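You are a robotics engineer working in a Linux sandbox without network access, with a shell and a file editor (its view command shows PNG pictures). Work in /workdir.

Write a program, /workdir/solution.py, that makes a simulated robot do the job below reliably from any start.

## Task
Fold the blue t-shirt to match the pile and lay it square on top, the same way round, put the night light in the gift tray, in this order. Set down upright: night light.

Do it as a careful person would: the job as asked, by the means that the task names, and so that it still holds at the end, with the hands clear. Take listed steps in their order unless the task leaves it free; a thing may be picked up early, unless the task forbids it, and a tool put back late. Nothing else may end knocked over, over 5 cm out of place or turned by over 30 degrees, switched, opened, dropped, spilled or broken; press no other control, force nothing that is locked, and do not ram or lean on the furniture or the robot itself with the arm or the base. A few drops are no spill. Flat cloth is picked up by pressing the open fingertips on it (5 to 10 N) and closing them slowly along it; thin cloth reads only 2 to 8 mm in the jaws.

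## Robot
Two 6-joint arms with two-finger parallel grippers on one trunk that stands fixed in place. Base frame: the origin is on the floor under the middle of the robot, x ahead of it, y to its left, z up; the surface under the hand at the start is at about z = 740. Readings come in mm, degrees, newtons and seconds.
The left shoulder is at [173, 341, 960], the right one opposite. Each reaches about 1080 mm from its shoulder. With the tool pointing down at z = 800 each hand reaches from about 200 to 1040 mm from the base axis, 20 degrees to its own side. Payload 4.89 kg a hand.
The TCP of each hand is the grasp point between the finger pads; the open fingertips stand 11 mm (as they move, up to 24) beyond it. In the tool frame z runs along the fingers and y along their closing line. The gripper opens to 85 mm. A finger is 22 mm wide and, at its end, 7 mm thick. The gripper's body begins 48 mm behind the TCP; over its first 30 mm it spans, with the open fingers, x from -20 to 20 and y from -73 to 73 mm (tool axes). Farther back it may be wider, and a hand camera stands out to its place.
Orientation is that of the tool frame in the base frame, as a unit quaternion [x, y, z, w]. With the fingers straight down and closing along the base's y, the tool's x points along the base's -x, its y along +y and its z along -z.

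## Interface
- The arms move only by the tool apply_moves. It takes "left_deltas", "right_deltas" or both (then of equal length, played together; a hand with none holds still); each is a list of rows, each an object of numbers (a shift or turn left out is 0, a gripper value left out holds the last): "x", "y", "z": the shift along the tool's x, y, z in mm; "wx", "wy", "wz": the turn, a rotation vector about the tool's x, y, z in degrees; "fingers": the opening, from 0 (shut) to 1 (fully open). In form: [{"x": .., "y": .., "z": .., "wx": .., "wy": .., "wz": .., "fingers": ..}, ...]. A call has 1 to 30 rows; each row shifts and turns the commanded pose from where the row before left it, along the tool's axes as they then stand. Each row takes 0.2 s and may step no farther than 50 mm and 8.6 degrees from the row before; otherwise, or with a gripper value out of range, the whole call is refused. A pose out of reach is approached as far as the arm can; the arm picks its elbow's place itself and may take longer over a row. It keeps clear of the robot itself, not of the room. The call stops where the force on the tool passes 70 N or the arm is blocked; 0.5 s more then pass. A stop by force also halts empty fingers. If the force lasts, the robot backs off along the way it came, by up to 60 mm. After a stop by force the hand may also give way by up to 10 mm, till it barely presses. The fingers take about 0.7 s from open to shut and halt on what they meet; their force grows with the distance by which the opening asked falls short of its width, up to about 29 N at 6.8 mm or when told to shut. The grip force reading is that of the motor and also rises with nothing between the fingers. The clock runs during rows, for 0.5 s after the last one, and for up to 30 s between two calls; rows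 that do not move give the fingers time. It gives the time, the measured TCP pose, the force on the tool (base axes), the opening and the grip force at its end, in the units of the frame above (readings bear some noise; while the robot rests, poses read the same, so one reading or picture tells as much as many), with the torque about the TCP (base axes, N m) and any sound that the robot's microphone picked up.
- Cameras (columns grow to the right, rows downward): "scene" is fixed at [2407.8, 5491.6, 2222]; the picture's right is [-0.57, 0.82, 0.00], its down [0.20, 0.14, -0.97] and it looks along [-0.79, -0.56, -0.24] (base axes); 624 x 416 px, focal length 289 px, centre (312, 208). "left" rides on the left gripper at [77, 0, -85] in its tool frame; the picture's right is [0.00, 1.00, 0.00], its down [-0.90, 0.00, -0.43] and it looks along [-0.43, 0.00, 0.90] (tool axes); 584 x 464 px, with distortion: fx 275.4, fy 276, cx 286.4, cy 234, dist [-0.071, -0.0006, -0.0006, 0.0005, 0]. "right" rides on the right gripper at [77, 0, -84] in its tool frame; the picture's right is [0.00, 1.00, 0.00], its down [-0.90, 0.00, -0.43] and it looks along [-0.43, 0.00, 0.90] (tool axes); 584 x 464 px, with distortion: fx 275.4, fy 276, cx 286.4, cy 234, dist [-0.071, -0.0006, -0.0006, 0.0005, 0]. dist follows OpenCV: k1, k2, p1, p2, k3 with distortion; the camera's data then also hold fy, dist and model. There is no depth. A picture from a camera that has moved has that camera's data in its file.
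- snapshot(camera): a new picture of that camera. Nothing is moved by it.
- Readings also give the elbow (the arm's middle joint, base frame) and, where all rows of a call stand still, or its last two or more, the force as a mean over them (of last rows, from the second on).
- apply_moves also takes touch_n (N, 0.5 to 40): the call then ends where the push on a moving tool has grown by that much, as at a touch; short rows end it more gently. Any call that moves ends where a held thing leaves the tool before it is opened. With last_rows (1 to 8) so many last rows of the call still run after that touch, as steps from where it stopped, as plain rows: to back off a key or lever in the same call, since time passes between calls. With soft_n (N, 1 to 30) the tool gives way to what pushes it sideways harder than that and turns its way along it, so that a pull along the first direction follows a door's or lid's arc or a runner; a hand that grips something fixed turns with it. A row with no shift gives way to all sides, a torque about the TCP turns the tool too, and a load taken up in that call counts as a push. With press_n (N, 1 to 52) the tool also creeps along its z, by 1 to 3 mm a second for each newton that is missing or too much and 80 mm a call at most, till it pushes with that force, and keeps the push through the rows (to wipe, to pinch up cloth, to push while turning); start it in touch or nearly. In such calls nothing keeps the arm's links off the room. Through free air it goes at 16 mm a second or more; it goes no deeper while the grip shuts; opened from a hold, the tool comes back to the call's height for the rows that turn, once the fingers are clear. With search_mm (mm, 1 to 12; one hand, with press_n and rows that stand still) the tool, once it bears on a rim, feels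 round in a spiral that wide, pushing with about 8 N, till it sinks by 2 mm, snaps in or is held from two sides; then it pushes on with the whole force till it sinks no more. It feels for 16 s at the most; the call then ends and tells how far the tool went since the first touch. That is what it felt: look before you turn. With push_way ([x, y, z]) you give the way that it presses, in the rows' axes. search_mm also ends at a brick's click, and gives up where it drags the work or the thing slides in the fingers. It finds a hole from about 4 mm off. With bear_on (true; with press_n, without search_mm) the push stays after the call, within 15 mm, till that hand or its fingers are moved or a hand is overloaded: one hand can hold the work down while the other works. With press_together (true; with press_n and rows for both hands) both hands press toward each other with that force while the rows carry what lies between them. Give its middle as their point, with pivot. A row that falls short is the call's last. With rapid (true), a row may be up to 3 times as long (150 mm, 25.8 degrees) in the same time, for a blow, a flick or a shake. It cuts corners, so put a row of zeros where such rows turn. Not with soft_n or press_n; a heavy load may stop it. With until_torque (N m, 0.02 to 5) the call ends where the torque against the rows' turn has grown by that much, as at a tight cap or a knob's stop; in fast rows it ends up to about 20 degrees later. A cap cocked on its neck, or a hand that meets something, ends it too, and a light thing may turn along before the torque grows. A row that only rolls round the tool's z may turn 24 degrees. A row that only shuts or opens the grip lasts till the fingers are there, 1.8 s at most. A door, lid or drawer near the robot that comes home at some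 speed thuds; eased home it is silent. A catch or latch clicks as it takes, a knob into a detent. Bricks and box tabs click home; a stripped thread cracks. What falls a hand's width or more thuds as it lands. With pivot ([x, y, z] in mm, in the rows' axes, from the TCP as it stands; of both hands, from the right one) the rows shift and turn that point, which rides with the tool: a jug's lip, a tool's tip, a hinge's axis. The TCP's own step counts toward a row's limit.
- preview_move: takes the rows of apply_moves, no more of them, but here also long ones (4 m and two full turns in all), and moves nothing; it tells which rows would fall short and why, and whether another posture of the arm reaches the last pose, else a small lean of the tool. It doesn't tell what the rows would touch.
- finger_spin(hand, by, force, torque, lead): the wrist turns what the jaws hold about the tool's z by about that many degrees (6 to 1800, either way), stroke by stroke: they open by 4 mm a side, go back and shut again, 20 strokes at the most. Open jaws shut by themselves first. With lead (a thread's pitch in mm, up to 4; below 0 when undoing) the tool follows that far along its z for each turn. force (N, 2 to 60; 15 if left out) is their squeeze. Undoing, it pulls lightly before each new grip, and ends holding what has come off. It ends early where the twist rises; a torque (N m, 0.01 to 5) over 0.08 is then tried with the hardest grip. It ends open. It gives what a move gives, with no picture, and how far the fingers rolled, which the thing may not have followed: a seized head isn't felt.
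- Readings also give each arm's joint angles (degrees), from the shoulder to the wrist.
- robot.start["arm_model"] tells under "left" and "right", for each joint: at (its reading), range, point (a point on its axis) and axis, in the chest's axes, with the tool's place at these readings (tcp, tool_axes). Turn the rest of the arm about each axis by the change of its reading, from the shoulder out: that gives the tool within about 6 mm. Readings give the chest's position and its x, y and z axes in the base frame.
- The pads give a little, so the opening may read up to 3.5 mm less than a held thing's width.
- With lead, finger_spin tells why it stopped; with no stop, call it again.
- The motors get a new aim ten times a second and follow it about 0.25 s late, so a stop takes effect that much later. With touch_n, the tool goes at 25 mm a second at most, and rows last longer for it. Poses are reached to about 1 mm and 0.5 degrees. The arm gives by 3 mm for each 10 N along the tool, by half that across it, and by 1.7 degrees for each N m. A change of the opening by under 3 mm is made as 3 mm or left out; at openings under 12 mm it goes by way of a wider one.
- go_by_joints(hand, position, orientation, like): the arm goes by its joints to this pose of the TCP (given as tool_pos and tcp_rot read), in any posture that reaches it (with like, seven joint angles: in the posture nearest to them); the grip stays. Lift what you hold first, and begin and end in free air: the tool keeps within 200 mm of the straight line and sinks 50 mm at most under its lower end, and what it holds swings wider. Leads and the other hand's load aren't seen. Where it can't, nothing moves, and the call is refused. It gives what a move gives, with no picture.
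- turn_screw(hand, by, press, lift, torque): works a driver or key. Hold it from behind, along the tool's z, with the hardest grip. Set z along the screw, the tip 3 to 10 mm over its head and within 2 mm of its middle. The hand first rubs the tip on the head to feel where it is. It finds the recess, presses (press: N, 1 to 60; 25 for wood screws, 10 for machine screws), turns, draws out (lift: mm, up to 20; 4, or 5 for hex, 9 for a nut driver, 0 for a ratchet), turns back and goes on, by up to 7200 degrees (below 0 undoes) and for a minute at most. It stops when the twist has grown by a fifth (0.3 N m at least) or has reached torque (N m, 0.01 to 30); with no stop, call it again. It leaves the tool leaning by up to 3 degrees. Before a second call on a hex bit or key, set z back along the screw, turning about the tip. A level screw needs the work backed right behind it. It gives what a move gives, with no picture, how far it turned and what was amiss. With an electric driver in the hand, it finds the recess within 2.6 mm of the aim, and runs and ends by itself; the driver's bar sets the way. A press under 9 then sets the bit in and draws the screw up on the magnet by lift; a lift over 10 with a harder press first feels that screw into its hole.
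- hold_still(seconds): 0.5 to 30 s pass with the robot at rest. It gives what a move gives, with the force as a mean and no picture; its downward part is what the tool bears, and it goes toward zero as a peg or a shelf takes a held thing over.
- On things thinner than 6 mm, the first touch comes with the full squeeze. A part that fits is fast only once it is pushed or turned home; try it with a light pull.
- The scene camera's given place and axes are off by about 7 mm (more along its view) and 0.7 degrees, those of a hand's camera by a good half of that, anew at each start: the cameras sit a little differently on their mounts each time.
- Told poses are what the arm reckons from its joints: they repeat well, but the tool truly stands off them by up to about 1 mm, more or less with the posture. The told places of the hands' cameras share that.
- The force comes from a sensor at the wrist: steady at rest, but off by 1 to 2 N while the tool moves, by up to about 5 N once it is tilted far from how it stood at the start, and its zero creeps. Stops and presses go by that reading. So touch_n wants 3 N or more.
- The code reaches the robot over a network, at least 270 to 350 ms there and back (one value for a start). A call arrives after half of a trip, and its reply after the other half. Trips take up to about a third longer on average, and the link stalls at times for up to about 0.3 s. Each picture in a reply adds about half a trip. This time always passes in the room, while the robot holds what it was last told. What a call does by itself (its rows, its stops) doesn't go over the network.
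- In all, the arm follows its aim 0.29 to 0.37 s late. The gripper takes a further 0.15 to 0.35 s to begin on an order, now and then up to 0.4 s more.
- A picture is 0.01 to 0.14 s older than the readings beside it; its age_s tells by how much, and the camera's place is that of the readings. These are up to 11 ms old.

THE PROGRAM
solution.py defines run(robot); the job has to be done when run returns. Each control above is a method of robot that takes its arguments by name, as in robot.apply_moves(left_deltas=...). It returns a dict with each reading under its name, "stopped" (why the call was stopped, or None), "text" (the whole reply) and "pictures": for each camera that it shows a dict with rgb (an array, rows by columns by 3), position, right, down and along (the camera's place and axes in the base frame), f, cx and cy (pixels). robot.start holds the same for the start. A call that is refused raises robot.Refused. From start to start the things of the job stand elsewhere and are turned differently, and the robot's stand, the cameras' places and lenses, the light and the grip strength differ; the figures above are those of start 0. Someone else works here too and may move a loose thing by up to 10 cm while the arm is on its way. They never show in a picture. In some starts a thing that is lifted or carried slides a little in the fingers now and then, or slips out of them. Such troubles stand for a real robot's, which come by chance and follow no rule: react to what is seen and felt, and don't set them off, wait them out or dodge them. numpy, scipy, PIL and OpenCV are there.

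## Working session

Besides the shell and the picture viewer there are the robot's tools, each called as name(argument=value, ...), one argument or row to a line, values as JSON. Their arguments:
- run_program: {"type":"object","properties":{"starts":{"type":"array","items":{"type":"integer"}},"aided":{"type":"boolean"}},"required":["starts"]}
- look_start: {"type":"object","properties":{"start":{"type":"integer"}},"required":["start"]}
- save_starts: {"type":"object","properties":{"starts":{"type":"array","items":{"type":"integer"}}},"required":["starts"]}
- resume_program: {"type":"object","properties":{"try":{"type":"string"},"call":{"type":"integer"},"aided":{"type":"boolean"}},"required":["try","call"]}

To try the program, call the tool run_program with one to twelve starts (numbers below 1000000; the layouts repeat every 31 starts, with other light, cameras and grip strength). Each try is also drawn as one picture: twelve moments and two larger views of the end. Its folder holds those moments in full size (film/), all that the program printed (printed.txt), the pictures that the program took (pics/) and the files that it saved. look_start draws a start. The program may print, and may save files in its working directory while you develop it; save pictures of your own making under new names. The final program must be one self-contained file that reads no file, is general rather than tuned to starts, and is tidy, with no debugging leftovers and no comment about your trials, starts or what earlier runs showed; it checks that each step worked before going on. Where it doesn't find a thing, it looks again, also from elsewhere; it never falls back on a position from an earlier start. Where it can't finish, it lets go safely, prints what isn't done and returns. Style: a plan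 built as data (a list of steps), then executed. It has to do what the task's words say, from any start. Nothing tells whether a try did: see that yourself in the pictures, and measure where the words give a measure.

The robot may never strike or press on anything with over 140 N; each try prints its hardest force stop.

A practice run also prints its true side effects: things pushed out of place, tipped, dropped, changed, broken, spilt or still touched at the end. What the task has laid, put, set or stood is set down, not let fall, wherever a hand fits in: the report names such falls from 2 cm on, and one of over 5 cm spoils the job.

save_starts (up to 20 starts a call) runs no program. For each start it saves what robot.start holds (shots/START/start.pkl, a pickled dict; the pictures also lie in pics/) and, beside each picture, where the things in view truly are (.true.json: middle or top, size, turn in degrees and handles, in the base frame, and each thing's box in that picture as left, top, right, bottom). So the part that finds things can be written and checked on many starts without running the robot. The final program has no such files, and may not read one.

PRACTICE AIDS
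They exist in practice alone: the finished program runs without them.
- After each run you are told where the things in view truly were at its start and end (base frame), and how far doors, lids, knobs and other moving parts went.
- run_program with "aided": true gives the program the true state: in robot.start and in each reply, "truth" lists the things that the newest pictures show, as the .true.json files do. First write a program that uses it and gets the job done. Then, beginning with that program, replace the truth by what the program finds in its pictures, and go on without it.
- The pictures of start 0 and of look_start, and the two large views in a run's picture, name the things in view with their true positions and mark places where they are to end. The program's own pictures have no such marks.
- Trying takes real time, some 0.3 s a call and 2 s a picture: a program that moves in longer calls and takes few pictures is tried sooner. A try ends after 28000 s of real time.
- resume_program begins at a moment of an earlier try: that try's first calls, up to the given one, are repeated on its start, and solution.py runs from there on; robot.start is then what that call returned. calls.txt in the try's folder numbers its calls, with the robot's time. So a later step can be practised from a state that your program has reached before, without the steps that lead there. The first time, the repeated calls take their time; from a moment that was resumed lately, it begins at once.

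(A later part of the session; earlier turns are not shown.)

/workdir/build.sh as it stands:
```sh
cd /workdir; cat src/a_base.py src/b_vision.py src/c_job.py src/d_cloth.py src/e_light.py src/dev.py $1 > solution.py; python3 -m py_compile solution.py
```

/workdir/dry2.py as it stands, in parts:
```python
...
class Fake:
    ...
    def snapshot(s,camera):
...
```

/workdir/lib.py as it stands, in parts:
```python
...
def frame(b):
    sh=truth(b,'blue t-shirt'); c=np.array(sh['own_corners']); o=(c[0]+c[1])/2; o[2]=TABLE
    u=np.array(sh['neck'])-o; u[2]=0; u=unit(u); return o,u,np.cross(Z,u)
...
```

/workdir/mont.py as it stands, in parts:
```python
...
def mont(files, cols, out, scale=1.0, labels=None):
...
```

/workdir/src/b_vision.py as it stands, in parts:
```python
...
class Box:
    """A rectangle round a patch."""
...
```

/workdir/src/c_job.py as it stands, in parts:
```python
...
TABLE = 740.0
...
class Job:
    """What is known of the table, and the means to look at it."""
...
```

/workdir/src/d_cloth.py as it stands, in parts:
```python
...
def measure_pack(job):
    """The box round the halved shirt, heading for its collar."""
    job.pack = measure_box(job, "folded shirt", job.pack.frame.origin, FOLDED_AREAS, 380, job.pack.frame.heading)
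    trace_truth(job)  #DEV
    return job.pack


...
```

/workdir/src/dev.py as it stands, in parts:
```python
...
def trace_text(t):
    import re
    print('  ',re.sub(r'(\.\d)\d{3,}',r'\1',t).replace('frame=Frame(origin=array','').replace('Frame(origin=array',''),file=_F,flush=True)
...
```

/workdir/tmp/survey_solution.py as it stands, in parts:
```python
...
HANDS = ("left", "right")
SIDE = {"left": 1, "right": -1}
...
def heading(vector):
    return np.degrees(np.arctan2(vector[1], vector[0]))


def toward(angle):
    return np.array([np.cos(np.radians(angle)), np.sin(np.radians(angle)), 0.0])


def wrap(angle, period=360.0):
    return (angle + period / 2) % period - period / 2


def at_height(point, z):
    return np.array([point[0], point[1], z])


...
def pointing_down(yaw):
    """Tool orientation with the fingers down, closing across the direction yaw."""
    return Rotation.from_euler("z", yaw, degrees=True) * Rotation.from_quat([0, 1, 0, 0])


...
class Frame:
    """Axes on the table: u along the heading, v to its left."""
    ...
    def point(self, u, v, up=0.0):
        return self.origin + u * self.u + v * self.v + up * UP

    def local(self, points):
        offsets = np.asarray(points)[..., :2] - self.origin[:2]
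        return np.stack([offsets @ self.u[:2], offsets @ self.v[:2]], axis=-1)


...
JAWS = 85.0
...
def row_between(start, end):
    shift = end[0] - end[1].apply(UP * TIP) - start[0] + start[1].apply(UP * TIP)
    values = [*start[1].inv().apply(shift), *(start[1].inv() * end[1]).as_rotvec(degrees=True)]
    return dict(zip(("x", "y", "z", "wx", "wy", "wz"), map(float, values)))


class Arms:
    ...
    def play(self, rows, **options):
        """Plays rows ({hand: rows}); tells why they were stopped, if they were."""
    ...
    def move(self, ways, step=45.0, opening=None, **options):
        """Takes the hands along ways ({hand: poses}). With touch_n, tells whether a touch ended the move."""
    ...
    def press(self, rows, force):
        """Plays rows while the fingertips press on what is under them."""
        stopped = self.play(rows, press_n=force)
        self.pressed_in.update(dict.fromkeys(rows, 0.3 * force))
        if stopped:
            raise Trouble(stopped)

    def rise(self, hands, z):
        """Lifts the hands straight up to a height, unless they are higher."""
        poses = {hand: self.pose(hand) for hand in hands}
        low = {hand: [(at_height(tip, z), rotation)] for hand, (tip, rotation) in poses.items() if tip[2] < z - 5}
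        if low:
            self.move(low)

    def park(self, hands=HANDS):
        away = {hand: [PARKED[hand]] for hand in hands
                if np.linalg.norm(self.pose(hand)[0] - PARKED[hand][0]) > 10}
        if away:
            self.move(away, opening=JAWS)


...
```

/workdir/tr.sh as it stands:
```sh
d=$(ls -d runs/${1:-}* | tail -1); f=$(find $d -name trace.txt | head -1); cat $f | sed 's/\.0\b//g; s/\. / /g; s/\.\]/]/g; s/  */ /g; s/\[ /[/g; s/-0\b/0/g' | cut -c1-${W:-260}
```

View /workdir/runs/019_start5/film.png

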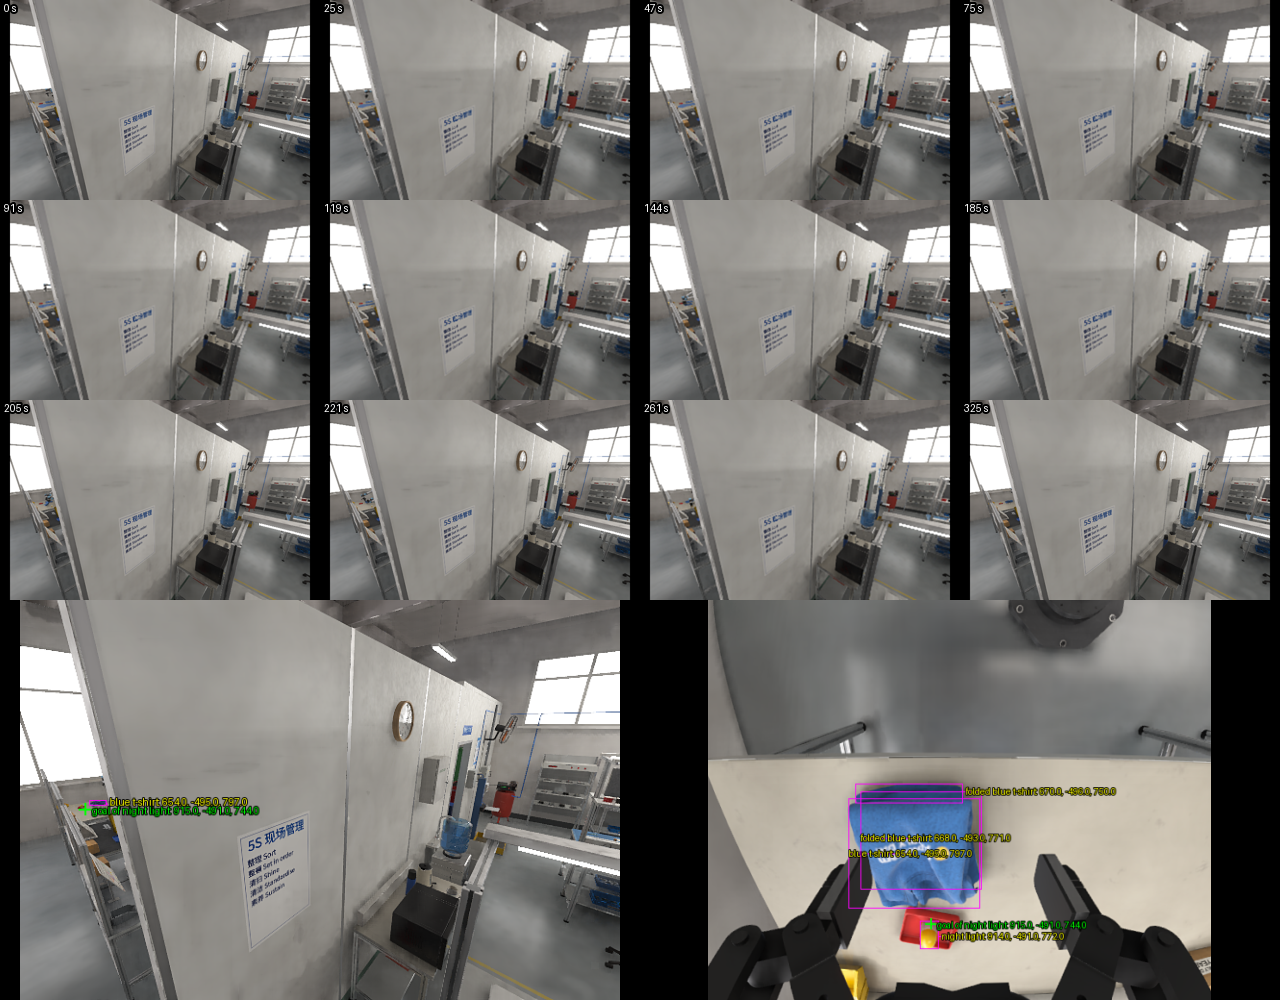

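```bash
cd /workdir; ls runs/019_start3/pics/*.png | xargs -n1 basename | tr '\n' ' '; echo; ls runs/019_start5/pics/*.png | xargs -n1 basename | tr '\n' ' '; cat mont.py; bash tr.sh 019_start3 | grep "side at\|folded shirt Box\|shirt Box"; bash tr.sh 019_start5 | grep "side at\|folded shirt Box\|shirt Box"
```

```text
000_left.png 000_right.png 000_scene.png 002_left.png 003_right.png 007_left.png 010_left.png 014_right.png 017_right.png 020_right.png 022_right.png 026_left.png 029_left.png 030_right.png 034_left.png 036_left.png 038_left.png 050_left.png 052_left.png 056_right.png 057_left.png 070_left.png 072_left.png 077_left.png 078_right.png 090_left.png 092_left.png 096_left.png 097_right.png 108_left.png 110_left.png 118_left.png 121_right.png 123_right.png 127_left.png 131_left.png 132_right.png 136_scene.png 138_scene.png 140_scene.png 142_scene.png 144_scene.png 146_scene.png 151_right.png 154_left.png 155_right.png 158_right.png 162_left.png 164_left.png 166_left.png 177_right.png 180_right.png 182_right.png 184_right.png 186_right.png 195_right.png 197_right.png 200_right.png 202_right.png 204_right.png 206_left.png 207_right.png 211_right.png 213_right.png 215_right.png 219_right.png 226_right.png 228_right.png 230_right.png 
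000_left.png 000_right.png 000_scene.png 002_left.png 003_right.png 007_left.png 010_left.png 014_right.png 017_right.png 020_right.png 022_right.png 025_right.png 027_left.png 028_right.png 032_left.png 034_left.png 038_right.png 042_right.png 043_left.png 056_right.png 058_right.png 063_left.png 064_right.png 076_right.png 078_right.png 082_left.png 083_right.png 095_right.png 097_right.png 105_right.png 107_right.png 109_right.png 112_right.png 115_left.png 117_right.png 121_scene.png 123_scene.png 125_scene.png 127_scene.png 129_scene.png 131_scene.png 137_right.png 139_left.png 140_right.png 142_left.png 143_right.png 147_right.png 150_left.png 152_left.png 154_left.png 166_right.png 168_right.png 170_right.png 172_right.png 175_right.png 179_right.png 186_right.png 188_right.png 190_right.png import sys, cv2, numpy as np
def mont(files, cols, out, scale=1.0, labels=None):
    ims=[cv2.imread(f) if isinstance(f,str) else f for f in files]
    h=max(i.shape[0] for i in ims); w=max(i.shape[1] for i in ims)
    rows=(len(ims)+cols-1)//cols
    M=np.zeros((rows*h,cols*w,3),np.uint8)
    for k,i in enumerate(ims):
        i=i.copy()
        lab=labels[k] if labels else (files[k][-40:] if isinstance(files[k],str) else str(k))
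        cv2.putText(i,lab,(5,18),0,0.55,(0,0,255),2)
        M[k//cols*h:k//cols*h+i.shape[0],k%cols*w:k%cols*w+i.shape[1]]=i
    if scale!=1: M=cv2.resize(M,None,fx=scale,fy=scale,interpolation=cv2.INTER_AREA)
    cv2.imwrite(out,M)
if __name__=='__main__':
    mont(sys.argv[4:],int(sys.argv[2]),sys.argv[1],float(sys.argv[3]))
 side at [-111, -103, -99, -96, -94]
 side at [94, 94, 96, 97, 97]
 shirt Box(([733.7, 46.6, 743 ]), heading=0.5), length=495.5, width=199.8) fill 0.92
 folded shirt Box(([745.1, 41.4, 754 ]), heading=0.1), length=243.2, width=196.5) fill 0.94
 folded shirt Box(([745.1, 41.4, 754 ]), heading=0.1), length=243.2, width=196.4) fill 0.93
 folded shirt Box(([746.2, 36 , 754 ]), heading=-165), length=248.2, width=197.3) fill 0.91
 folded shirt Box(([745.9, 36.3, 754 ]), heading=-164.7), length=247.9, width=197.3) fill 0.91
 side at [-102, -101, -96, -95, -94]
 side at [104, 101, 99, 99, 97]
 shirt Box(([792.3, -103.7, 743 ]), heading=-2.1), length=495.9, width=202.6) fill 0.92
 folded shirt Box(([743.9, -101.5, 754 ]), heading=-1.8), length=241.7, width=196.4) fill 0.93
 folded shirt Box(([743.8, -101.4, 754 ]), heading=-1.9), length=241.7, width=196.3) fill 0.93
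 folded shirt Box(([741.6, -99.9, 754 ]), heading=-173.3), length=245.4, width=193.9) fill 0.93
 folded shirt Box(([741.8, -99.8, 754 ]), heading=-173.4), length=245.4, width=194.3) fill 0.93
```

```bash
cd /workdir; python3 - <<'E'
from mont import mont
import cv2
a='runs/019_start3/pics/'; b='runs/019_start5/pics/'
def z(f,box=None):
    i=cv2.imread(f)
    if box: i=cv2.resize(i[box[1]:box[3],box[0]:box[2]],(584,464),interpolation=cv2.INTER_CUBIC)
    return i
B=(130,20,450,274)
mont([z(a+'110_left.png',B),z(a+'127_left.png',B),z(a+'151_right.png',B),z(a+'138_scene.png',(220,100,420,259)),z(b+'112_right.png',B),z(b+'137_right.png',B)],3,'tmp/m1.png',1,labels=['3 halved','3 spun','3 end','3 half','5 spun','5 end'])
E
```

```text
(no output)
```

View /workdir/tmp/m1.png

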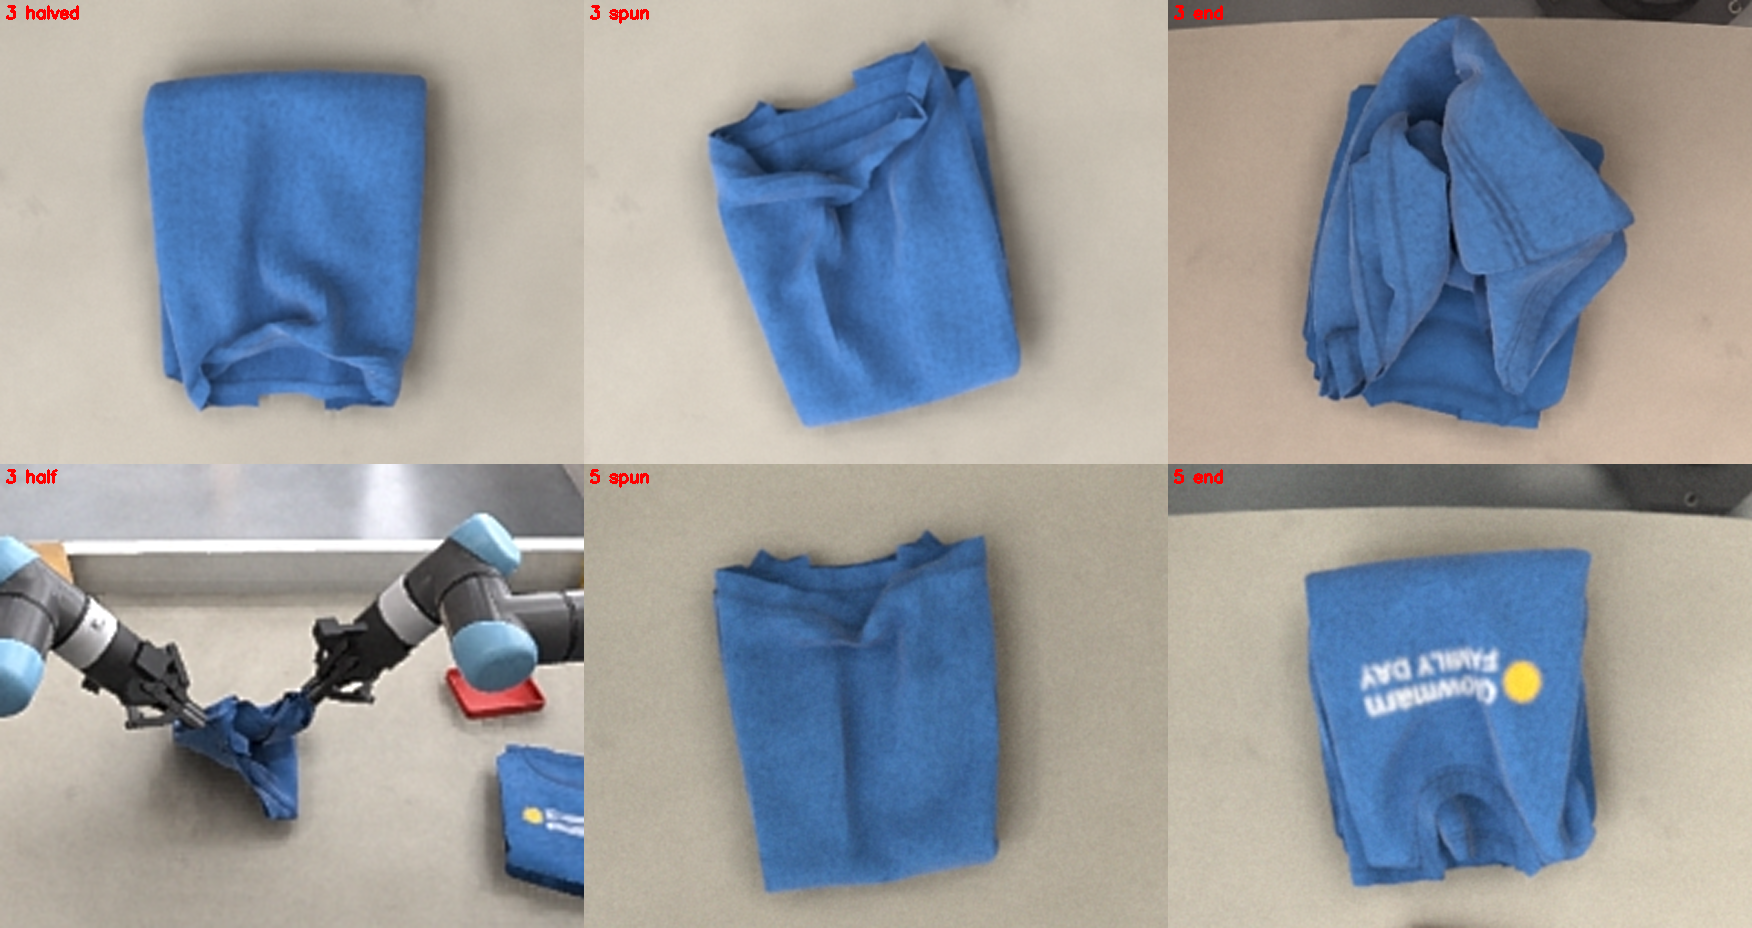

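```bash
cd /workdir; sed -n '1,3p' runs/019_start3/calls.txt; awk '{print}' runs/019_start3/calls.txt | sed -n '60,100p' | cut -c1-120; bash tr.sh 019_start3 | sed -n '/== fold the shirt in half/,/== lay/p' | cut -c1-200; nproc
```

```text
1 1.9 s apply_moves
2 2.3 s snapshot
3 2.8 s snapshot
60 117.2 s snapshot
61 119.1 s apply_moves
62 121.1 s apply_moves
63 123.5 s apply_moves
64 127.0 s apply_moves
65 128.8 s apply_moves
66 130.6 s apply_moves
67 134.7 s apply_moves
68 138.6 s apply_moves
69 139.0 s snapshot
70 140.6 s apply_moves
71 140.9 s snapshot
72 145.2 s apply_moves
73 148.9 s apply_moves
74 149.2 s snapshot
75 149.8 s snapshot
76 151.6 s apply_moves
77 153.7 s apply_moves
78 156.1 s apply_moves
79 163.0 s apply_moves
80 164.6 s apply_moves
81 166.4 s apply_moves
82 170.4 s apply_moves
83 173.6 s apply_moves
84 174.0 s snapshot
85 175.6 s apply_moves
86 176.0 s snapshot
87 180.6 s apply_moves
88 183.2 s apply_moves
89 187.8 s apply_moves
90 189.5 s apply_moves
91 192.9 s apply_moves
92 193.2 s snapshot
93 196.9 s apply_moves
94 198.6 s apply_moves
95 199.0 s snapshot
96 201.0 s apply_moves
97 201.3 s snapshot
98 204.4 s apply_moves
99 207.6 s apply_moves
100 207.9 s snapshot
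 == fold the shirt in half
 140.6 r 219 look<find | L [673 113 1238] F[0 0 1] w85.1 g0 
 shirt Box(([733.7, 46.6, 743 ]), heading=0.5), length=495.5, width=199.8) fill 0.92
 145.2 r 223 park<pinch | L [478 428 1018] F[1 0 1] w84.8 g0 
 148.9 r 226 pinch<fold_in_half | L [493 107 860] F[0 0 1] w33.9 g0 | R [489 -9 860] F[0 0 1] w33.9 g0 
 edge errors [-1, 1]
 151.6 r 230 pinch<fold_in_half | L [492 107 755] F[0 -1 0] w33.9 g0 | R [491 -9 753] F[0 0 0] w33.9 g0 
 153.7 r 237 pinch<fold_in_half | L [492 107 744] F[-1 0 3] w33.9 g0 | R [491 -8 744] F[0 0 5] w33.9 g0 {'press_n': 7} 
 156.1 r 251 pinch<fold_in_half | L [507 105 745] F[-2 -1 7] w4 g7 | R [506 -9 745] F[-1 1 8] w2.9 g38 {'press_n': 7} 
 163 r 287 swing<fold_in_half | L [843 103 763] F[-1 0 1] w4 g6 | R [842 -11 762] F[0 0 0] w2.9 g38 
 164.6 r 294 set_jaws<release | L [843 103 762] F[0 0 1] w20.8 g0 | R [842 -11 762] F[0 0 1] w20.8 g0 
 166.4 r 300 release<fold_in_half | L [862 103 870] F[0 -1 0] w20.8 g0 | R [860 -11 869] F[0 0 0] w20.8 g0 
 170.4 r 302 park<release | L [481 431 1023] F[0 0 0] w85.1 g0 | R [479 -429 1022] F[0 1 0] w84.8 g0 
 173.6 r 303 look<find | L [773 60 1019] F[0 0 1] w85.1 g0 
 folded shirt Box(([745.1, 41.4, 754 ]), heading=0.1), length=243.2, width=196.5) fill 0.94
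 TRUTH {'centre': [734, 41, 752], 'corners': [[844, -57, 743], [859, 126, 762], [626, 136, 747], [631, -45, 764]], 'top_z': 788, 'own_corners': [[868, 9, 742], [865, 78, 749], [754, -22, 760], [751, 8
 == turn the folded shirt round
 175.6 r 306 look<find | L [770 59 1018] F[0 0 1] w85.1 g0 
 folded shirt Box(([745.1, 41.4, 754 ]), heading=0.1), length=243.2, width=196.4) fill 0.93
 TRUTH {'centre': [734, 41, 752], 'corners': [[844, -57, 743], [859, 126, 762], [626, 136, 747], [631, -45, 764]], 'top_z': 788, 'own_corners': [[868, 9, 742], [865, 78, 749], [754, -22, 760], [751, 8
 180.6 r 311 turn_pack<<module> | L [746 41 750] F[0 0 1] w85.1 g0 
 183.2 r 324 turn_pack<<module> | L [746 40 743] F[0 0 1] w85.1 g0 {'press_n': 4} 
 187.8 r 362 turn_pack<<module> | L [745 40 738] F[0 0 4] w85.1 g1 {'press_n': 4} 
 189.5 r 375 rise<turn_pack | L [745 40 870] F[0 0 1] w85.1 g0 
 192.9 r 377 look<find | L [769 59 1018] F[0 0 1] w85.1 g0 
 folded shirt Box(([746.2, 36 , 754 ]), heading=-165), length=248.2, width=197.3) fill 0.91
 TRUTH {'centre': [756, 42, 752], 'corners': [[888, -17, 748], [828, 152, 757], [621, 103, 744], [661, -72, 765]], 'top_z': 782, 'own_corners': [[618, 34, 742], [642, -33, 749], [719, 97, 761], [754, 
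 == lay the shirt on the pile
2
```

```bash
cd /workdir; cat > x4.py <<'E'
def log(job,tag):
    r=job.robot.snapshot(camera='scene')
    for t in r.get('truth') or []:
        if t['name']=='blue t-shirt':
            c=np.array(t['centre']); C=np.array(t['own_corners']); n=np.array(t['neck']); h=(C[0]+C[1])/2
            back=(c-(n+h)/2)
            trace_text('%s centre %s neck %.0f hem %.0f hemline %.0f sleeves %.0f shear %.0f'%(tag,c,heading(n-c),heading(h-c),heading(C[1]-C[0])-90,heading(C[3]-C[2])-90,Frame(c,heading(-back)).local(h)[1]-Frame(c,heading(-back)).local(n)[1]))
def spin1(job,turn,force,off=0,per=10,settle=14):
    arms=job.arms; F=measure_pack(job).frame; hand='left'
    yaw=wrap(F.heading+90,180); 
    if abs(yaw+turn/2)>100: yaw-=180*np.sign(yaw+turn/2)
    grip=pointing_down(yaw); at=F.point(off,0)
    arms.move({hand: [(at_height(at, TABLE + up), grip) for up in (130, 6)]}, opening=JAWS)
    arms.press({hand: [{}] * settle}, force); log(job,'pressed')
    count=int(np.ceil(abs(turn)/per/2))
    piv=[float(x) for x in grip.inv().apply(-off*F.u)]
    for k in range(2):
        arms.play({hand: [{"wz": float(-turn / count/2)}] * count}, press_n=force, **(dict(pivot=piv) if off else {})); log(job,'turned'); 
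    arms.rise([hand], TABLE + 130); F.heading+=turn
    job.pack.frame.origin[:2]=F.origin[:2]
def spin2(job,turn,force,half=70):
    arms=job.arms; F=measure_pack(job).frame; arms.park()
    for k in range(2):
        a0=90-turn/4
        def pose(h,a,up): return (at_height(F.origin+toward(a)*SIDE[h]*half,TABLE+up),pointing_down(a-90-90*SIDE[h]))
        arms.move({h:[pose(h,a0,up) for up in (80,6)] for h in HANDS},opening=JAWS)
        arms.press({h:[{}]*14 for h in HANDS},force)
        A=np.linspace(a0,a0+turn/2,13)
        arms.press({h:[row_between(pose(h,a,0),pose(h,b,0)) for a,b in zip(A,A[1:])] for h in HANDS},force); log(job,'turned')
        arms.rise(HANDS,TABLE+80)
    F.heading+=turn
def run(robot):
    job=Job(robot)
    job.mounts={'left':np.array([0.2,0.4,-0.4,0,0.3,-1.4]),'right':np.array([0.6,0.1,0,2.9,-4.4,11.3])}
    job.pack=Box(Frame(np.array([745,41.4,754]),0),240,196)
    log(job,'start')
    for name,f in (('two +',lambda:spin2(job,180,3)),('two -',lambda:spin2(job,-180,3)),('off30 +',lambda:spin1(job,180,4,30,8)),('off30 -',lambda:spin1(job,-180,4,30,8)),('mid + 7N',lambda:spin1(job,180,7)),('mid - 3N slow',lambda:spin1(job,-180,3,0,4))):
        trace_text('== '+name)
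        try: f()
        except Trouble as t: trace_text(str(t)); job.arms.rise(HANDS,900)
    measure_pack(job)
E
bash build.sh x4.py
```

```text
(no output)
```

resume_program(
  try="runs/019_start3",
  call=86,
  aided=true,
)

```text
start 3: the program ran to its end; ended at 327 s after 63 calls; force stops 0; side effects: none; picture: runs/020_start3/film.png
truly, at the start (base frame, mm): blue t-shirt middle [750.0, 48.0, 742.0], its own corners (two of the hem, then the upper outer ends) [[482.0, -121.0, 742.0], [500.0, 243.0, 742.0], [890.0, 316.0, 743.0], [863.0, -232.0, 743.0]], the middle of its top edge [974.0, 37.0, 742.0], 100% lying open; night light middle [707.0, 368.0, 768.0], turned 87.0 degrees; works tray top [910.0, -342.0, 744.0], turned -80.0 degrees; folded blue t-shirt middle [637.0, -393.0, 771.0], turned -101.0 degrees; folded blue t-shirt middle [633.0, -406.0, 750.0], turned -104.0 degrees
truly, at the end (base frame, mm): blue t-shirt middle [748.0, 45.0, 751.0], its own corners (two of the hem, then the upper outer ends) [[881.0, 4.0, 742.0], [879.0, 82.0, 748.0], [764.0, -21.0, 758.0], [765.0, 91.0, 754.0]], the middle of its top edge [866.0, 28.0, 742.0], 26% lying open; night light middle [713.0, 499.0, 768.0], turned 86.0 degrees; works tray top [910.0, -342.0, 744.0], turned -80.0 degrees; folded blue t-shirt middle [637.0, -393.0, 771.0], turned -101.0 degrees; folded blue t-shirt middle [633.0, -406.0, 750.0], turned -104.0 degrees
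```

```bash
cd /workdir; bash tr.sh | grep "centre \[\|==\|folded shirt\|press_n" | cut -c1-150; python3 - <<'E'
from mont import mont
import cv2,glob
fs=[f for f in sorted(glob.glob('runs/020_start3/pics/*.png')) if 'scene' not in f and int(f.split('/')[-1][:3])>110]
print(fs)
B=(130,20,450,274)
mont([cv2.resize(cv2.imread(f)[B[1]:B[3],B[0]:B[2]],(440,350),interpolation=cv2.INTER_CUBIC) for f in fs[-7:]],4,'tmp/m1.png',1,labels=[f[-13:] for f in fs[-7:]])
E
```

```text
 start centre [734 41 752] neck -6 hem 1 hemline 2 sleeves 2 shear 15
 == two +
 folded shirt Box(([745.8, 41.8, 754 ]), heading=0.4), length=242.4, width=196.4) fill 0.93
 190.8 r 359 spin2<<lambda> | L [797 92 740] F[0 0 2] w85.1 g0 | R [697 -9 743] F[0 0 1] w84.8 g0 {'press_n': 3} 
 194.3 r 384 spin2<<lambda> | L [698 92 736] F[0 0 2] w85.1 g0 | R [795 -9 740] F[0 0 2] w85.1 g0 {'press_n': 3} 
 turned centre [748 29 751] neck 80 hem 87 hemline 88 sleeves 87 shear 15
 == two -
 folded shirt Box(([748.3, 39.3, 754 ]), heading=-2.9), length=199.4, width=245.1) fill 0.92
 217.6 r 436 spin2<<lambda> | L [699 90 739] F[0 -1 1] w85.1 g0 | R [798 -10 741] F[0 0 2] w84.8 g0 {'press_n': 3} 
 221 r 464 spin2<<lambda> | L [796 90 736] F[0 0 3] w85.1 g1 | R [699 -11 739] F[1 -1 4] w85.1 g1 {'press_n': 3} 
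 turned centre [737 40 750] neck -7 hem 0 hemline 0 sleeves -2 shear 15
 == off30 +
 folded shirt Box(([750.1, 41.3, 754 ]), heading=-1.9), length=247.4, width=200.7) fill 0.90
 241.2 r 513 spin1<<lambda> | L [780 41 736] F[1 0 3] w85.1 g1 {'press_n': 4} 
 pressed centre [737 40 751] neck -7 hem 0 hemline 0 sleeves -2 shear 15
 245.2 r 544 spin1<<lambda> | L [751 71 736] F[-1 0 4] w85.6 g1 {'press_n': 4, 'pivot': [3.2869976306756148e-15, -30.000000000000004, 0]} 
 turned centre [750 28 751] neck 65 hem 73 hemline 74 sleeves 72 shear 17
 249.2 r 575 spin1<<lambda> | L [720 43 736] F[-1 -1 3] w85.1 g1 {'press_n': 4, 'pivot': [3.2869976306756148e-15, -30.000000000000004, 0]} 
 turned centre [764 41 751] neck 148 hem 157 hemline -200 sleeves -204 shear 18
 == off30 -
 folded shirt Box(([752.5, 44.6, 754 ]), heading=153.6), length=249.3, width=201.3) fill 0.90
 263.2 r 620 spin1<<lambda> | L [726 58 736] F[0 0 3] w85.1 g1 {'press_n': 4} 
 pressed centre [764 41 751] neck 148 hem 156 hemline -202 sleeves -204 shear 16
 267.2 r 654 spin1<<lambda> | L [766 72 736] F[1 0 4] w85.1 g1 {'press_n': 4, 'pivot': [-1.1364374909306536e-15, -30, 0]} 
 turned centre [751 34 751] neck 75 hem 83 hemline 85 sleeves 83 shear 17
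 271.1 r 687 spin1<<lambda> | L [780 32 736] F[0 -1 4] w85.1 g1 {'press_n': 4, 'pivot': [-1.1364374909306536e-15, -30, 0]} 
 turned centre [742 46 751] neck -12 hem -4 hemline -3 sleeves -4 shear 16
 == mid + 7N
 folded shirt Box(([755.2, 46.1, 754 ]), heading=-5.2), length=249.9, width=201.9) fill 0.89
 286.5 r 730 spin1<<lambda> | L [756 47 736] F[-1 0 7] w85.1 g1 {'press_n': 7} 
 pressed centre [742 46 750] neck -11 hem -4 hemline -2 sleeves -4 shear 16
 290.1 r 753 spin1<<lambda> | L [756 47 736] F[0 0 7] w85.6 g2 {'press_n': 7} 
 turned centre [756 34 750] neck 77 hem 84 hemline 86 sleeves 84 shear 15
 293.4 r 781 spin1<<lambda> | L [756 47 735] F[0 0 7] w86.1 g2 {'press_n': 7} 
 turned centre [769 47 750] neck 166 hem 173 hemline -185 sleeves -187 shear 16
 == mid - 3N slow
 folded shirt Box(([758 , 46.2, 754 ]), heading=170.9), length=248.8, width=201.7) fill 0.90
 307.6 r 827 spin1<<lambda> | L [759 46 738] F[0 0 2] w85.1 g0 {'press_n': 3} 
 pressed centre [769 46 751] neck 165 hem 173 hemline -185 sleeves -187 shear 16
 313.8 r 876 spin1<<lambda> | L [760 46 737] F[1 -1 2] w85.1 g1 {'press_n': 3} 
 turned centre [760 36 751] neck 79 hem 86 hemline 89 sleeves 86 shear 15
 319.9 r 929 spin1<<lambda> | L [759 45 738] F[0 -1 3] w85.1 g2 {'press_n': 3} 
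 turned centre [748 45 751] neck -8 hem -1 hemline 1 sleeves -1 shear 16
 folded shirt Box(([761.5, 45.9, 754 ]), heading=-1.8), length=251.3, width=201.6) fill 0.89
['runs/020_start3/pics/111_left.png', 'runs/020_start3/pics/114_left.png', 'runs/020_start3/pics/125_left.png', 'runs/020_start3/pics/137_left.png', 'runs/020_start3/pics/148_left.png', 'runs/020_start3/pics/159_left.png', 'runs/020_start3/pics/170_left.png', 'runs/020_start3/pics/180_left.png']
```

View /workdir/tmp/m1.png

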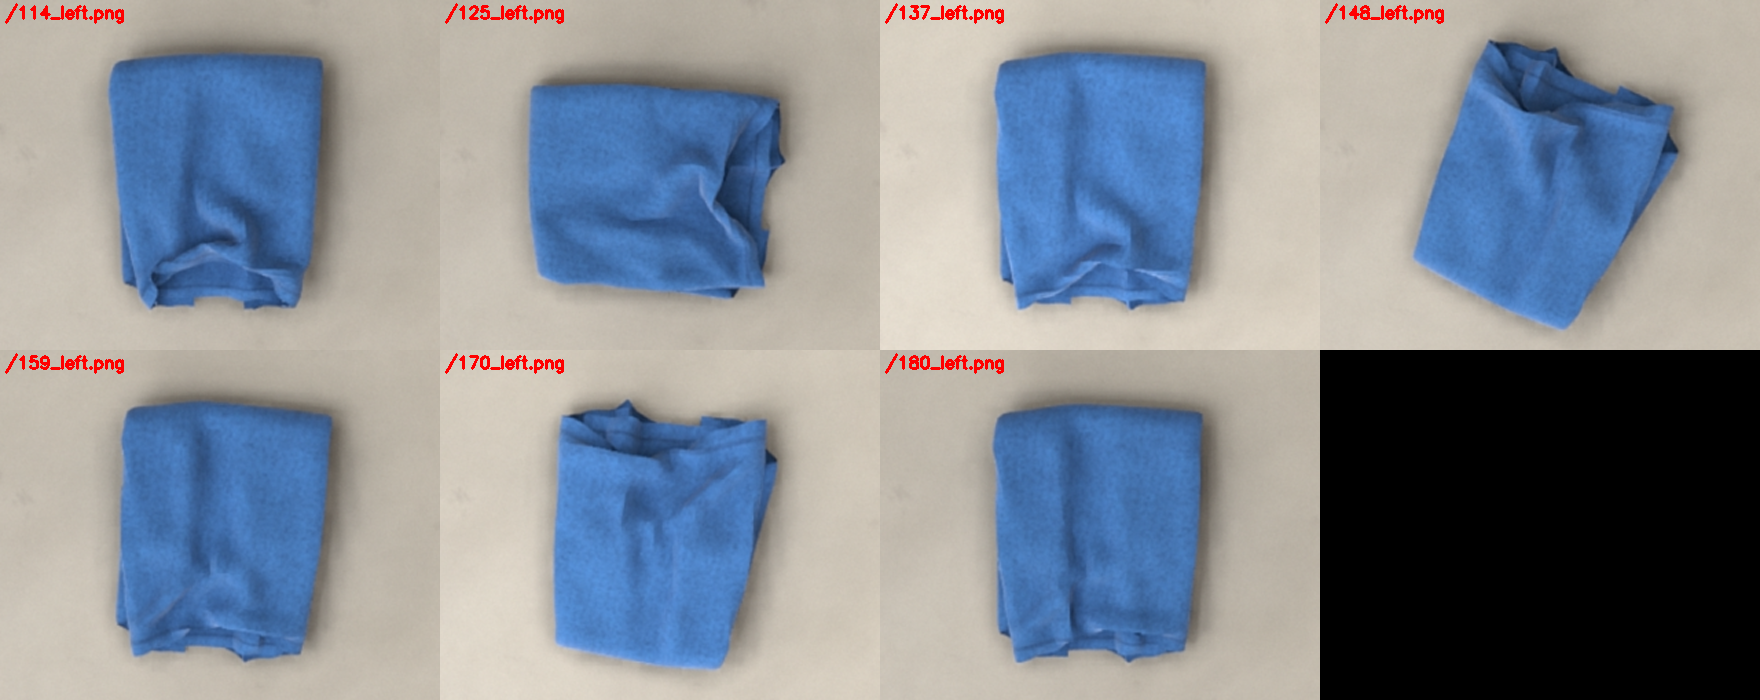

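```bash
cd /workdir; for s in 3 5; do bash tr.sh 019_start$s | sed -n '/== fold the right/,/== turn/p' | grep -v "r *[0-9]* \(park\|look\|rise\)" | cut -c1-330 | sed "s/'corners.*'top_z'/top/"; done; W=400 bash tr.sh 019_start3 | grep TRUTH | sed "s/'corners.*'top_z'/top/";  W=400 bash tr.sh 019_start5 | grep TRUTH | sed "s/'corners.*'top_z'/top/"; python3 - <<'E'
from mont import mont
import cv2,glob
a='runs/019_start3/pics/'; b='runs/019_start5/pics/'
B=(130,20,450,320)
fs=[a+'070_left.png',a+'092_left.png',b+'056_right.png',b+'078_right.png']
mont([cv2.resize(cv2.imread(f)[B[1]:B[3],B[0]:B[2]],(480,450),interpolation=cv2.INTER_CUBIC) for f in fs],4,'tmp/m1.png',1,labels=[f[-25:] for f in fs])
E
```

```text
 == fold the right side in
 ([491.1, 59.5, 740 ]), heading=-2.5)
 84.1 r 61 pinch<fold_side | R [846 -221 859] F[0 1 0] w33.6 g0 | L [503 -117 858] F[0 0 0] w33.9 g0 
 edge errors [3, 1]
 86.8 r 65 pinch<fold_side | R [847 -221 748] F[0 0 -1] w33.9 g0 | L [504 -117 749] F[0 0 0] w33.9 g0 
 88.9 r 73 pinch<fold_side | L [504 -117 742] F[-1 1 7] w34.4 g1 | R [848 -220 742] F[-1 0 8] w33.9 g1 {'press_n': 7} 
 92 r 95 pinch<fold_side | L [505 -103 744] F[1 -1 6] w1.9 g38 | R [849 -204 743] F[-1 0 8] w2.9 g38 {'press_n': 7} 
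 95.5 r 117 swing<fold_side | R [861 83 757] F[0 0 0] w2.9 g38 | L [509 13 754] F[0 2 1] w1.9 g37 
 97.1 r 126 set_jaws<release | L [509 13 754] F[0 2 1] w21.1 g0 | R [861 83 757] F[0 0 0] w20.8 g0 
 98.9 r 135 release<fold_side | L [510 31 862] F[0 2 1] w21.1 g0 | R [862 101 864] F[0 -1 0] w20.8 g0 
 side at [-111, -103, -99, -96, -94]
 TRUTH {'centre': [749, 82, 744], top: 760, 'own_corners': [[490, 16, 751], [498, 240, 742], [889, 314, 742], [867, 112, 755]], 'lies_open': 0.79, 'neck': [971, 35, 742]}
 == fold the left side in
 ([490.6, 55.8, 740 ]), heading=-2.2)
 116.3 r 149 pinch<fold_side | L [868 307 858] F[0 -1 0] w33.6 g0 | R [516 231 858] F[1 0 1] w33.9 g0 
 edge errors [2, 4]
 119.1 r 153 pinch<fold_side | L [869 305 747] F[0 0 0] w33.6 g0 | R [517 230 748] F[0 0 0] w33.9 g0 
 121.1 r 160 pinch<fold_side | L [870 305 742] F[-2 0 8] w33.9 g1 | R [518 231 742] F[-1 -1 8] w33.9 g1 {'press_n': 7} 
 123.5 r 175 pinch<fold_side | L [869 290 743] F[0 1 8] w4 g5 | R [517 215 743] F[1 2 7] w2.4 g38 {'press_n': 7} 
 127 r 193 swing<fold_side | L [856 -1 759] F[0 0 0] w4 g6 | R [512 101 754] F[0 0 -1] w2.4 g38 
 128.8 r 202 set_jaws<release | L [856 -1 759] F[0 0 1] w21.1 g0 | R [512 101 754] F[0 0 -1] w21.1 g0 
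 130.6 r 210 release<fold_side | L [855 -19 867] F[0 0 0] w21.1 g0 | R [511 83 861] F[0 0 -1] w21.1 g0 
 side at [94, 94, 96, 97, 97]
 TRUTH {'centre': [744, 49, 746], top: 768, 'own_corners': [[488, 17, 751], [495, 83, 754], [863, -13, 768], [862, 98, 757]], 'lies_open': 0.5, 'neck': [968, 44, 742]}
 == fold the shirt in half
 shirt Box(([733.7, 46.6, 743 ]), heading=0.5), length=495.5, width=199.8) fill 0.92
 148.9 r 226 pinch<fold_in_half | L [493 107 860] F[0 0 1] w33.9 g0 | R [489 -9 860] F[0 0 1] w33.9 g0 
 edge errors [-1, 1]
 151.6 r 230 pinch<fold_in_half | L [492 107 755] F[0 -1 0] w33.9 g0 | R [491 -9 753] F[0 0 0] w33.9 g0 
 153.7 r 237 pinch<fold_in_half | L [492 107 744] F[-1 0 3] w33.9 g0 | R [491 -8 744] F[0 0 5] w33.9 g0 {'press_n': 7} 
 156.1 r 251 pinch<fold_in_half | L [507 105 745] F[-2 -1 7] w4 g7 | R [506 -9 745] F[-1 1 8] w2.9 g38 {'press_n': 7} 
 163 r 287 swing<fold_in_half | L [843 103 763] F[-1 0 1] w4 g6 | R [842 -11 762] F[0 0 0] w2.9 g38 
 164.6 r 294 set_jaws<release | L [843 103 762] F[0 0 1] w20.8 g0 | R [842 -11 762] F[0 0 1] w20.8 g0 
 166.4 r 300 release<fold_in_half | L [862 103 870] F[0 -1 0] w20.8 g0 | R [860 -11 869] F[0 0 0] w20.8 g0 
 folded shirt Box(([745.1, 41.4, 754 ]), heading=0.1), length=243.2, width=196.5) fill 0.94
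 TRUTH {'centre': [734, 41, 752], top: 788, 'own_corners': [[868, 9, 742], [865, 78, 749], [754, -22, 760], [751, 87, 754]], 'lies_open': 0.26, 'neck': [852, 29, 742]}
 == turn the folded shirt round
 == fold the right side in
 ([550.4, -94.3, 740 ]), heading=-2.6)
 67.6 r 49 pinch<fold_side | R [906 -372 859] F[0 0 0] w33.6 g0 | L [566 -271 859] F[0 0 0] w33.6 g0 
 edge errors [3, 1]
 70.4 r 53 pinch<fold_side | R [908 -375 749] F[-1 0 0] w33.6 g0 | L [563 -270 749] F[0 0 0] w33.6 g0 
 72.4 r 59 pinch<fold_side | L [563 -271 742] F[-1 1 7] w34 g1 | R [908 -374 742] F[-2 0 8] w34 g1 {'press_n': 7} 
 74.8 r 75 pinch<fold_side | L [565 -256 743] F[-1 -1 7] w3.6 g32 | R [909 -359 743] F[0 -2 7] w3.6 g10 {'press_n': 7} 
 78.2 r 118 swing<fold_side | R [919 -72 759] F[0 -1 0] w3.6 g11 | L [568 -142 754] F[0 0 0] w3.6 g33 
 80 r 136 set_jaws<release | L [568 -142 753] F[0 0 0] w21.6 g0 | R [919 -72 759] F[0 -1 0] w20.9 g0 
 81.8 r 142 release<fold_side | L [568 -124 861] F[0 0 0] w21.6 g0 | R [919 -54 866] F[0 0 -1] w20.9 g0 
 side at [-102, -101, -96, -95, -94]
 TRUTH {'centre': [809, -72, 744], top: 760, 'own_corners': [[548, -126, 758], [558, 85, 742], [949, 160, 742], [929, -48, 759]], 'lies_open': 0.79, 'neck': [1031, -119, 742
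 == fold the left side in
 ([548.7, -97.1, 740 ]), heading=-2.4)
 97.9 r 154 pinch<fold_side | L [927 149 860] F[0 0 0] w34.4 g0 | R [576 77 857] F[1 0 0] w34.4 g0 
 edge errors [3, 0]
 100.5 r 158 pinch<fold_side | L [929 150 749] F[0 0 0] w34.4 g0 | R [577 78 748] F[0 0 0] w34.4 g0 
 102.5 r 165 pinch<fold_side | L [929 150 742] F[-1 0 6] w34.4 g1 | R [577 78 742] F[-1 0 6] w34.9 g1 {'press_n': 7} 
 104.9 r 178 pinch<fold_side | L [929 134 743] F[-1 2 8] w4.3 g6 | R [577 63 743] F[2 2 5] w3.2 g7 {'press_n': 7} 
 108.3 r 200 swing<fold_side | L [916 -152 758] F[-1 0 0] w4.1 g6 | R [570 -51 754] F[1 1 0] w2.8 g6 
 109.9 r 207 set_jaws<release | L [916 -152 758] F[-1 0 0] w21.1 g0 | R [570 -50 754] F[1 1 0] w20.9 g0 
 111.7 r 214 release<fold_side | L [915 -171 865] F[-2 1 -1] w21.1 g0 | R [570 -69 861] F[0 1 0] w20.9 g0 
 side at [104, 101, 99, 99, 97]
 TRUTH {'centre': [806, -106, 747], top: 764, 'own_corners': [[548, -126, 758], [553, -55, 753], [928, -175, 760], [925, -69, 756]], 'lies_open': 0.52, 'neck': [1030, -115, 
 == fold the shirt in half
 shirt Box(([792.3, -103.7, 743 ]), heading=-2.1), length=495.9, width=202.6) fill 0.92
 128.6 r 225 pinch<fold_in_half | L [548 -37 858] F[-1 1 0] w34 g0 | R [549 -154 858] F[-1 1 0] w33.6 g0 
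 edge errors [-4, -2]
 131.2 r 230 pinch<fold_in_half | L [553 -36 754] F[0 0 0] w34.4 g0 | R [547 -153 754] F[-1 0 0] w33.6 g0 
 133.2 r 238 pinch<fold_in_half | L [552 -37 745] F[1 0 2] w34.4 g1 | R [548 -152 744] F[-1 0 4] w33.6 g0 {'press_n': 7} 
 135.6 r 250 pinch<fold_in_half | L [568 -37 745] F[-1 -1 6] w2.8 g33 | R [563 -152 745] F[-1 0 8] w3.6 g9 {'press_n': 7} 
 142.7 r 283 swing<fold_in_half | L [841 -46 764] F[0 0 0] w2.8 g33 | R [837 -164 763] F[0 0 -1] w3.6 g8 
 144.2 r 291 set_jaws<release | L [842 -47 764] F[0 0 0] w20.9 g0 | R [837 -164 762] F[0 0 -1] w21.6 g0 
 146.2 r 299 release<fold_in_half | L [859 -47 872] F[0 0 0] w20.9 g0 | R [855 -164 870] F[0 0 0] w21.6 g0 
 folded shirt Box(([743.9, -101.5, 754 ]), heading=-1.8), length=241.7, width=196.4) fill 0.93
 TRUTH {'centre': [735, -99, 753], top: 786, 'own_corners': [[863, -141, 748], [866, -69, 745], [757, -167, 753], [754, -57, 753]], 'lies_open': 0.26, 'neck': [857, -103, 742]
 == turn the folded shirt round
 TRUTH {'centre': [749, 82, 744], top: 760, 'own_corners': [[490, 16, 751], [498, 240, 742], [889, 314, 742], [867, 112, 755]], 'lies_open': 0.79, 'neck': [971, 35, 742]}
 TRUTH {'centre': [744, 49, 746], top: 768, 'own_corners': [[488, 17, 751], [495, 83, 754], [863, -13, 768], [862, 98, 757]], 'lies_open': 0.5, 'neck': [968, 44, 742]}
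 TRUTH {'centre': [734, 41, 752], top: 788, 'own_corners': [[868, 9, 742], [865, 78, 749], [754, -22, 760], [751, 87, 754]], 'lies_open': 0.26, 'neck': [852, 29, 742]}
 TRUTH {'centre': [734, 41, 752], top: 788, 'own_corners': [[868, 9, 742], [865, 78, 749], [754, -22, 760], [751, 87, 754]], 'lies_open': 0.26, 'neck': [852, 29, 742]}
 TRUTH {'centre': [756, 42, 752], top: 782, 'own_corners': [[618, 34, 742], [642, -33, 749], [719, 97, 761], [754, -7, 754]], 'lies_open': 0.26, 'neck': [639, 18, 742]}
 TRUTH {'centre': [756, 42, 752], top: 782, 'own_corners': [[618, 34, 742], [642, -33, 749], [719, 97, 761], [754, -7, 754]], 'lies_open': 0.26, 'neck': [639, 18, 742]}
 TRUTH {'centre': [598, -380, 807], top: 875, 'own_corners': [[551, -427, 806], [683, -481, 811], [562, -389, 825], [569, -380, 858]], 'lies_open': 0.2, 'neck': [661, -323, 801]}
 TRUTH {'centre': [809, -72, 744], top: 760, 'own_corners': [[548, -126, 758], [558, 85, 742], [949, 160, 742], [929, -48, 759]], 'lies_open': 0.79, 'neck': [1031, -119, 742]}
 TRUTH {'centre': [806, -106, 747], top: 764, 'own_corners': [[548, -126, 758], [553, -55, 753], [928, -175, 760], [925, -69, 756]], 'lies_open': 0.52, 'neck': [1030, -115, 742]}
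 TRUTH {'centre': [735, -99, 753], top: 786, 'own_corners': [[863, -141, 748], [866, -69, 745], [757, -167, 753], [754, -57, 753]], 'lies_open': 0.26, 'neck': [857, -103, 742]}
 TRUTH {'centre': [735, -99, 753], top: 786, 'own_corners': [[863, -141, 748], [866, -69, 745], [757, -167, 753], [754, -57, 753]], 'lies_open': 0.26, 'neck': [857, -103, 742]}
 TRUTH {'centre': [752, -100, 752], top: 783, 'own_corners': [[621, -78, 747], [628, -148, 745], [722, -37, 753], [741, -145, 754]], 'lies_open': 0.25, 'neck': [632, -114, 742]}
 TRUTH {'centre': [752, -100, 752], top: 783, 'own_corners': [[621, -78, 747], [628, -148, 745], [722, -37, 753], [741, -145, 754]], 'lies_open': 0.25, 'neck': [632, -114, 742]}
 TRUTH {'centre': [654, -495, 797], top: 824, 'own_corners': [[777, -446, 787], [783, -505, 797], [657, -437, 792], [663, -541, 795]], 'lies_open': 0.25, 'neck': [761, -482, 805]}
```

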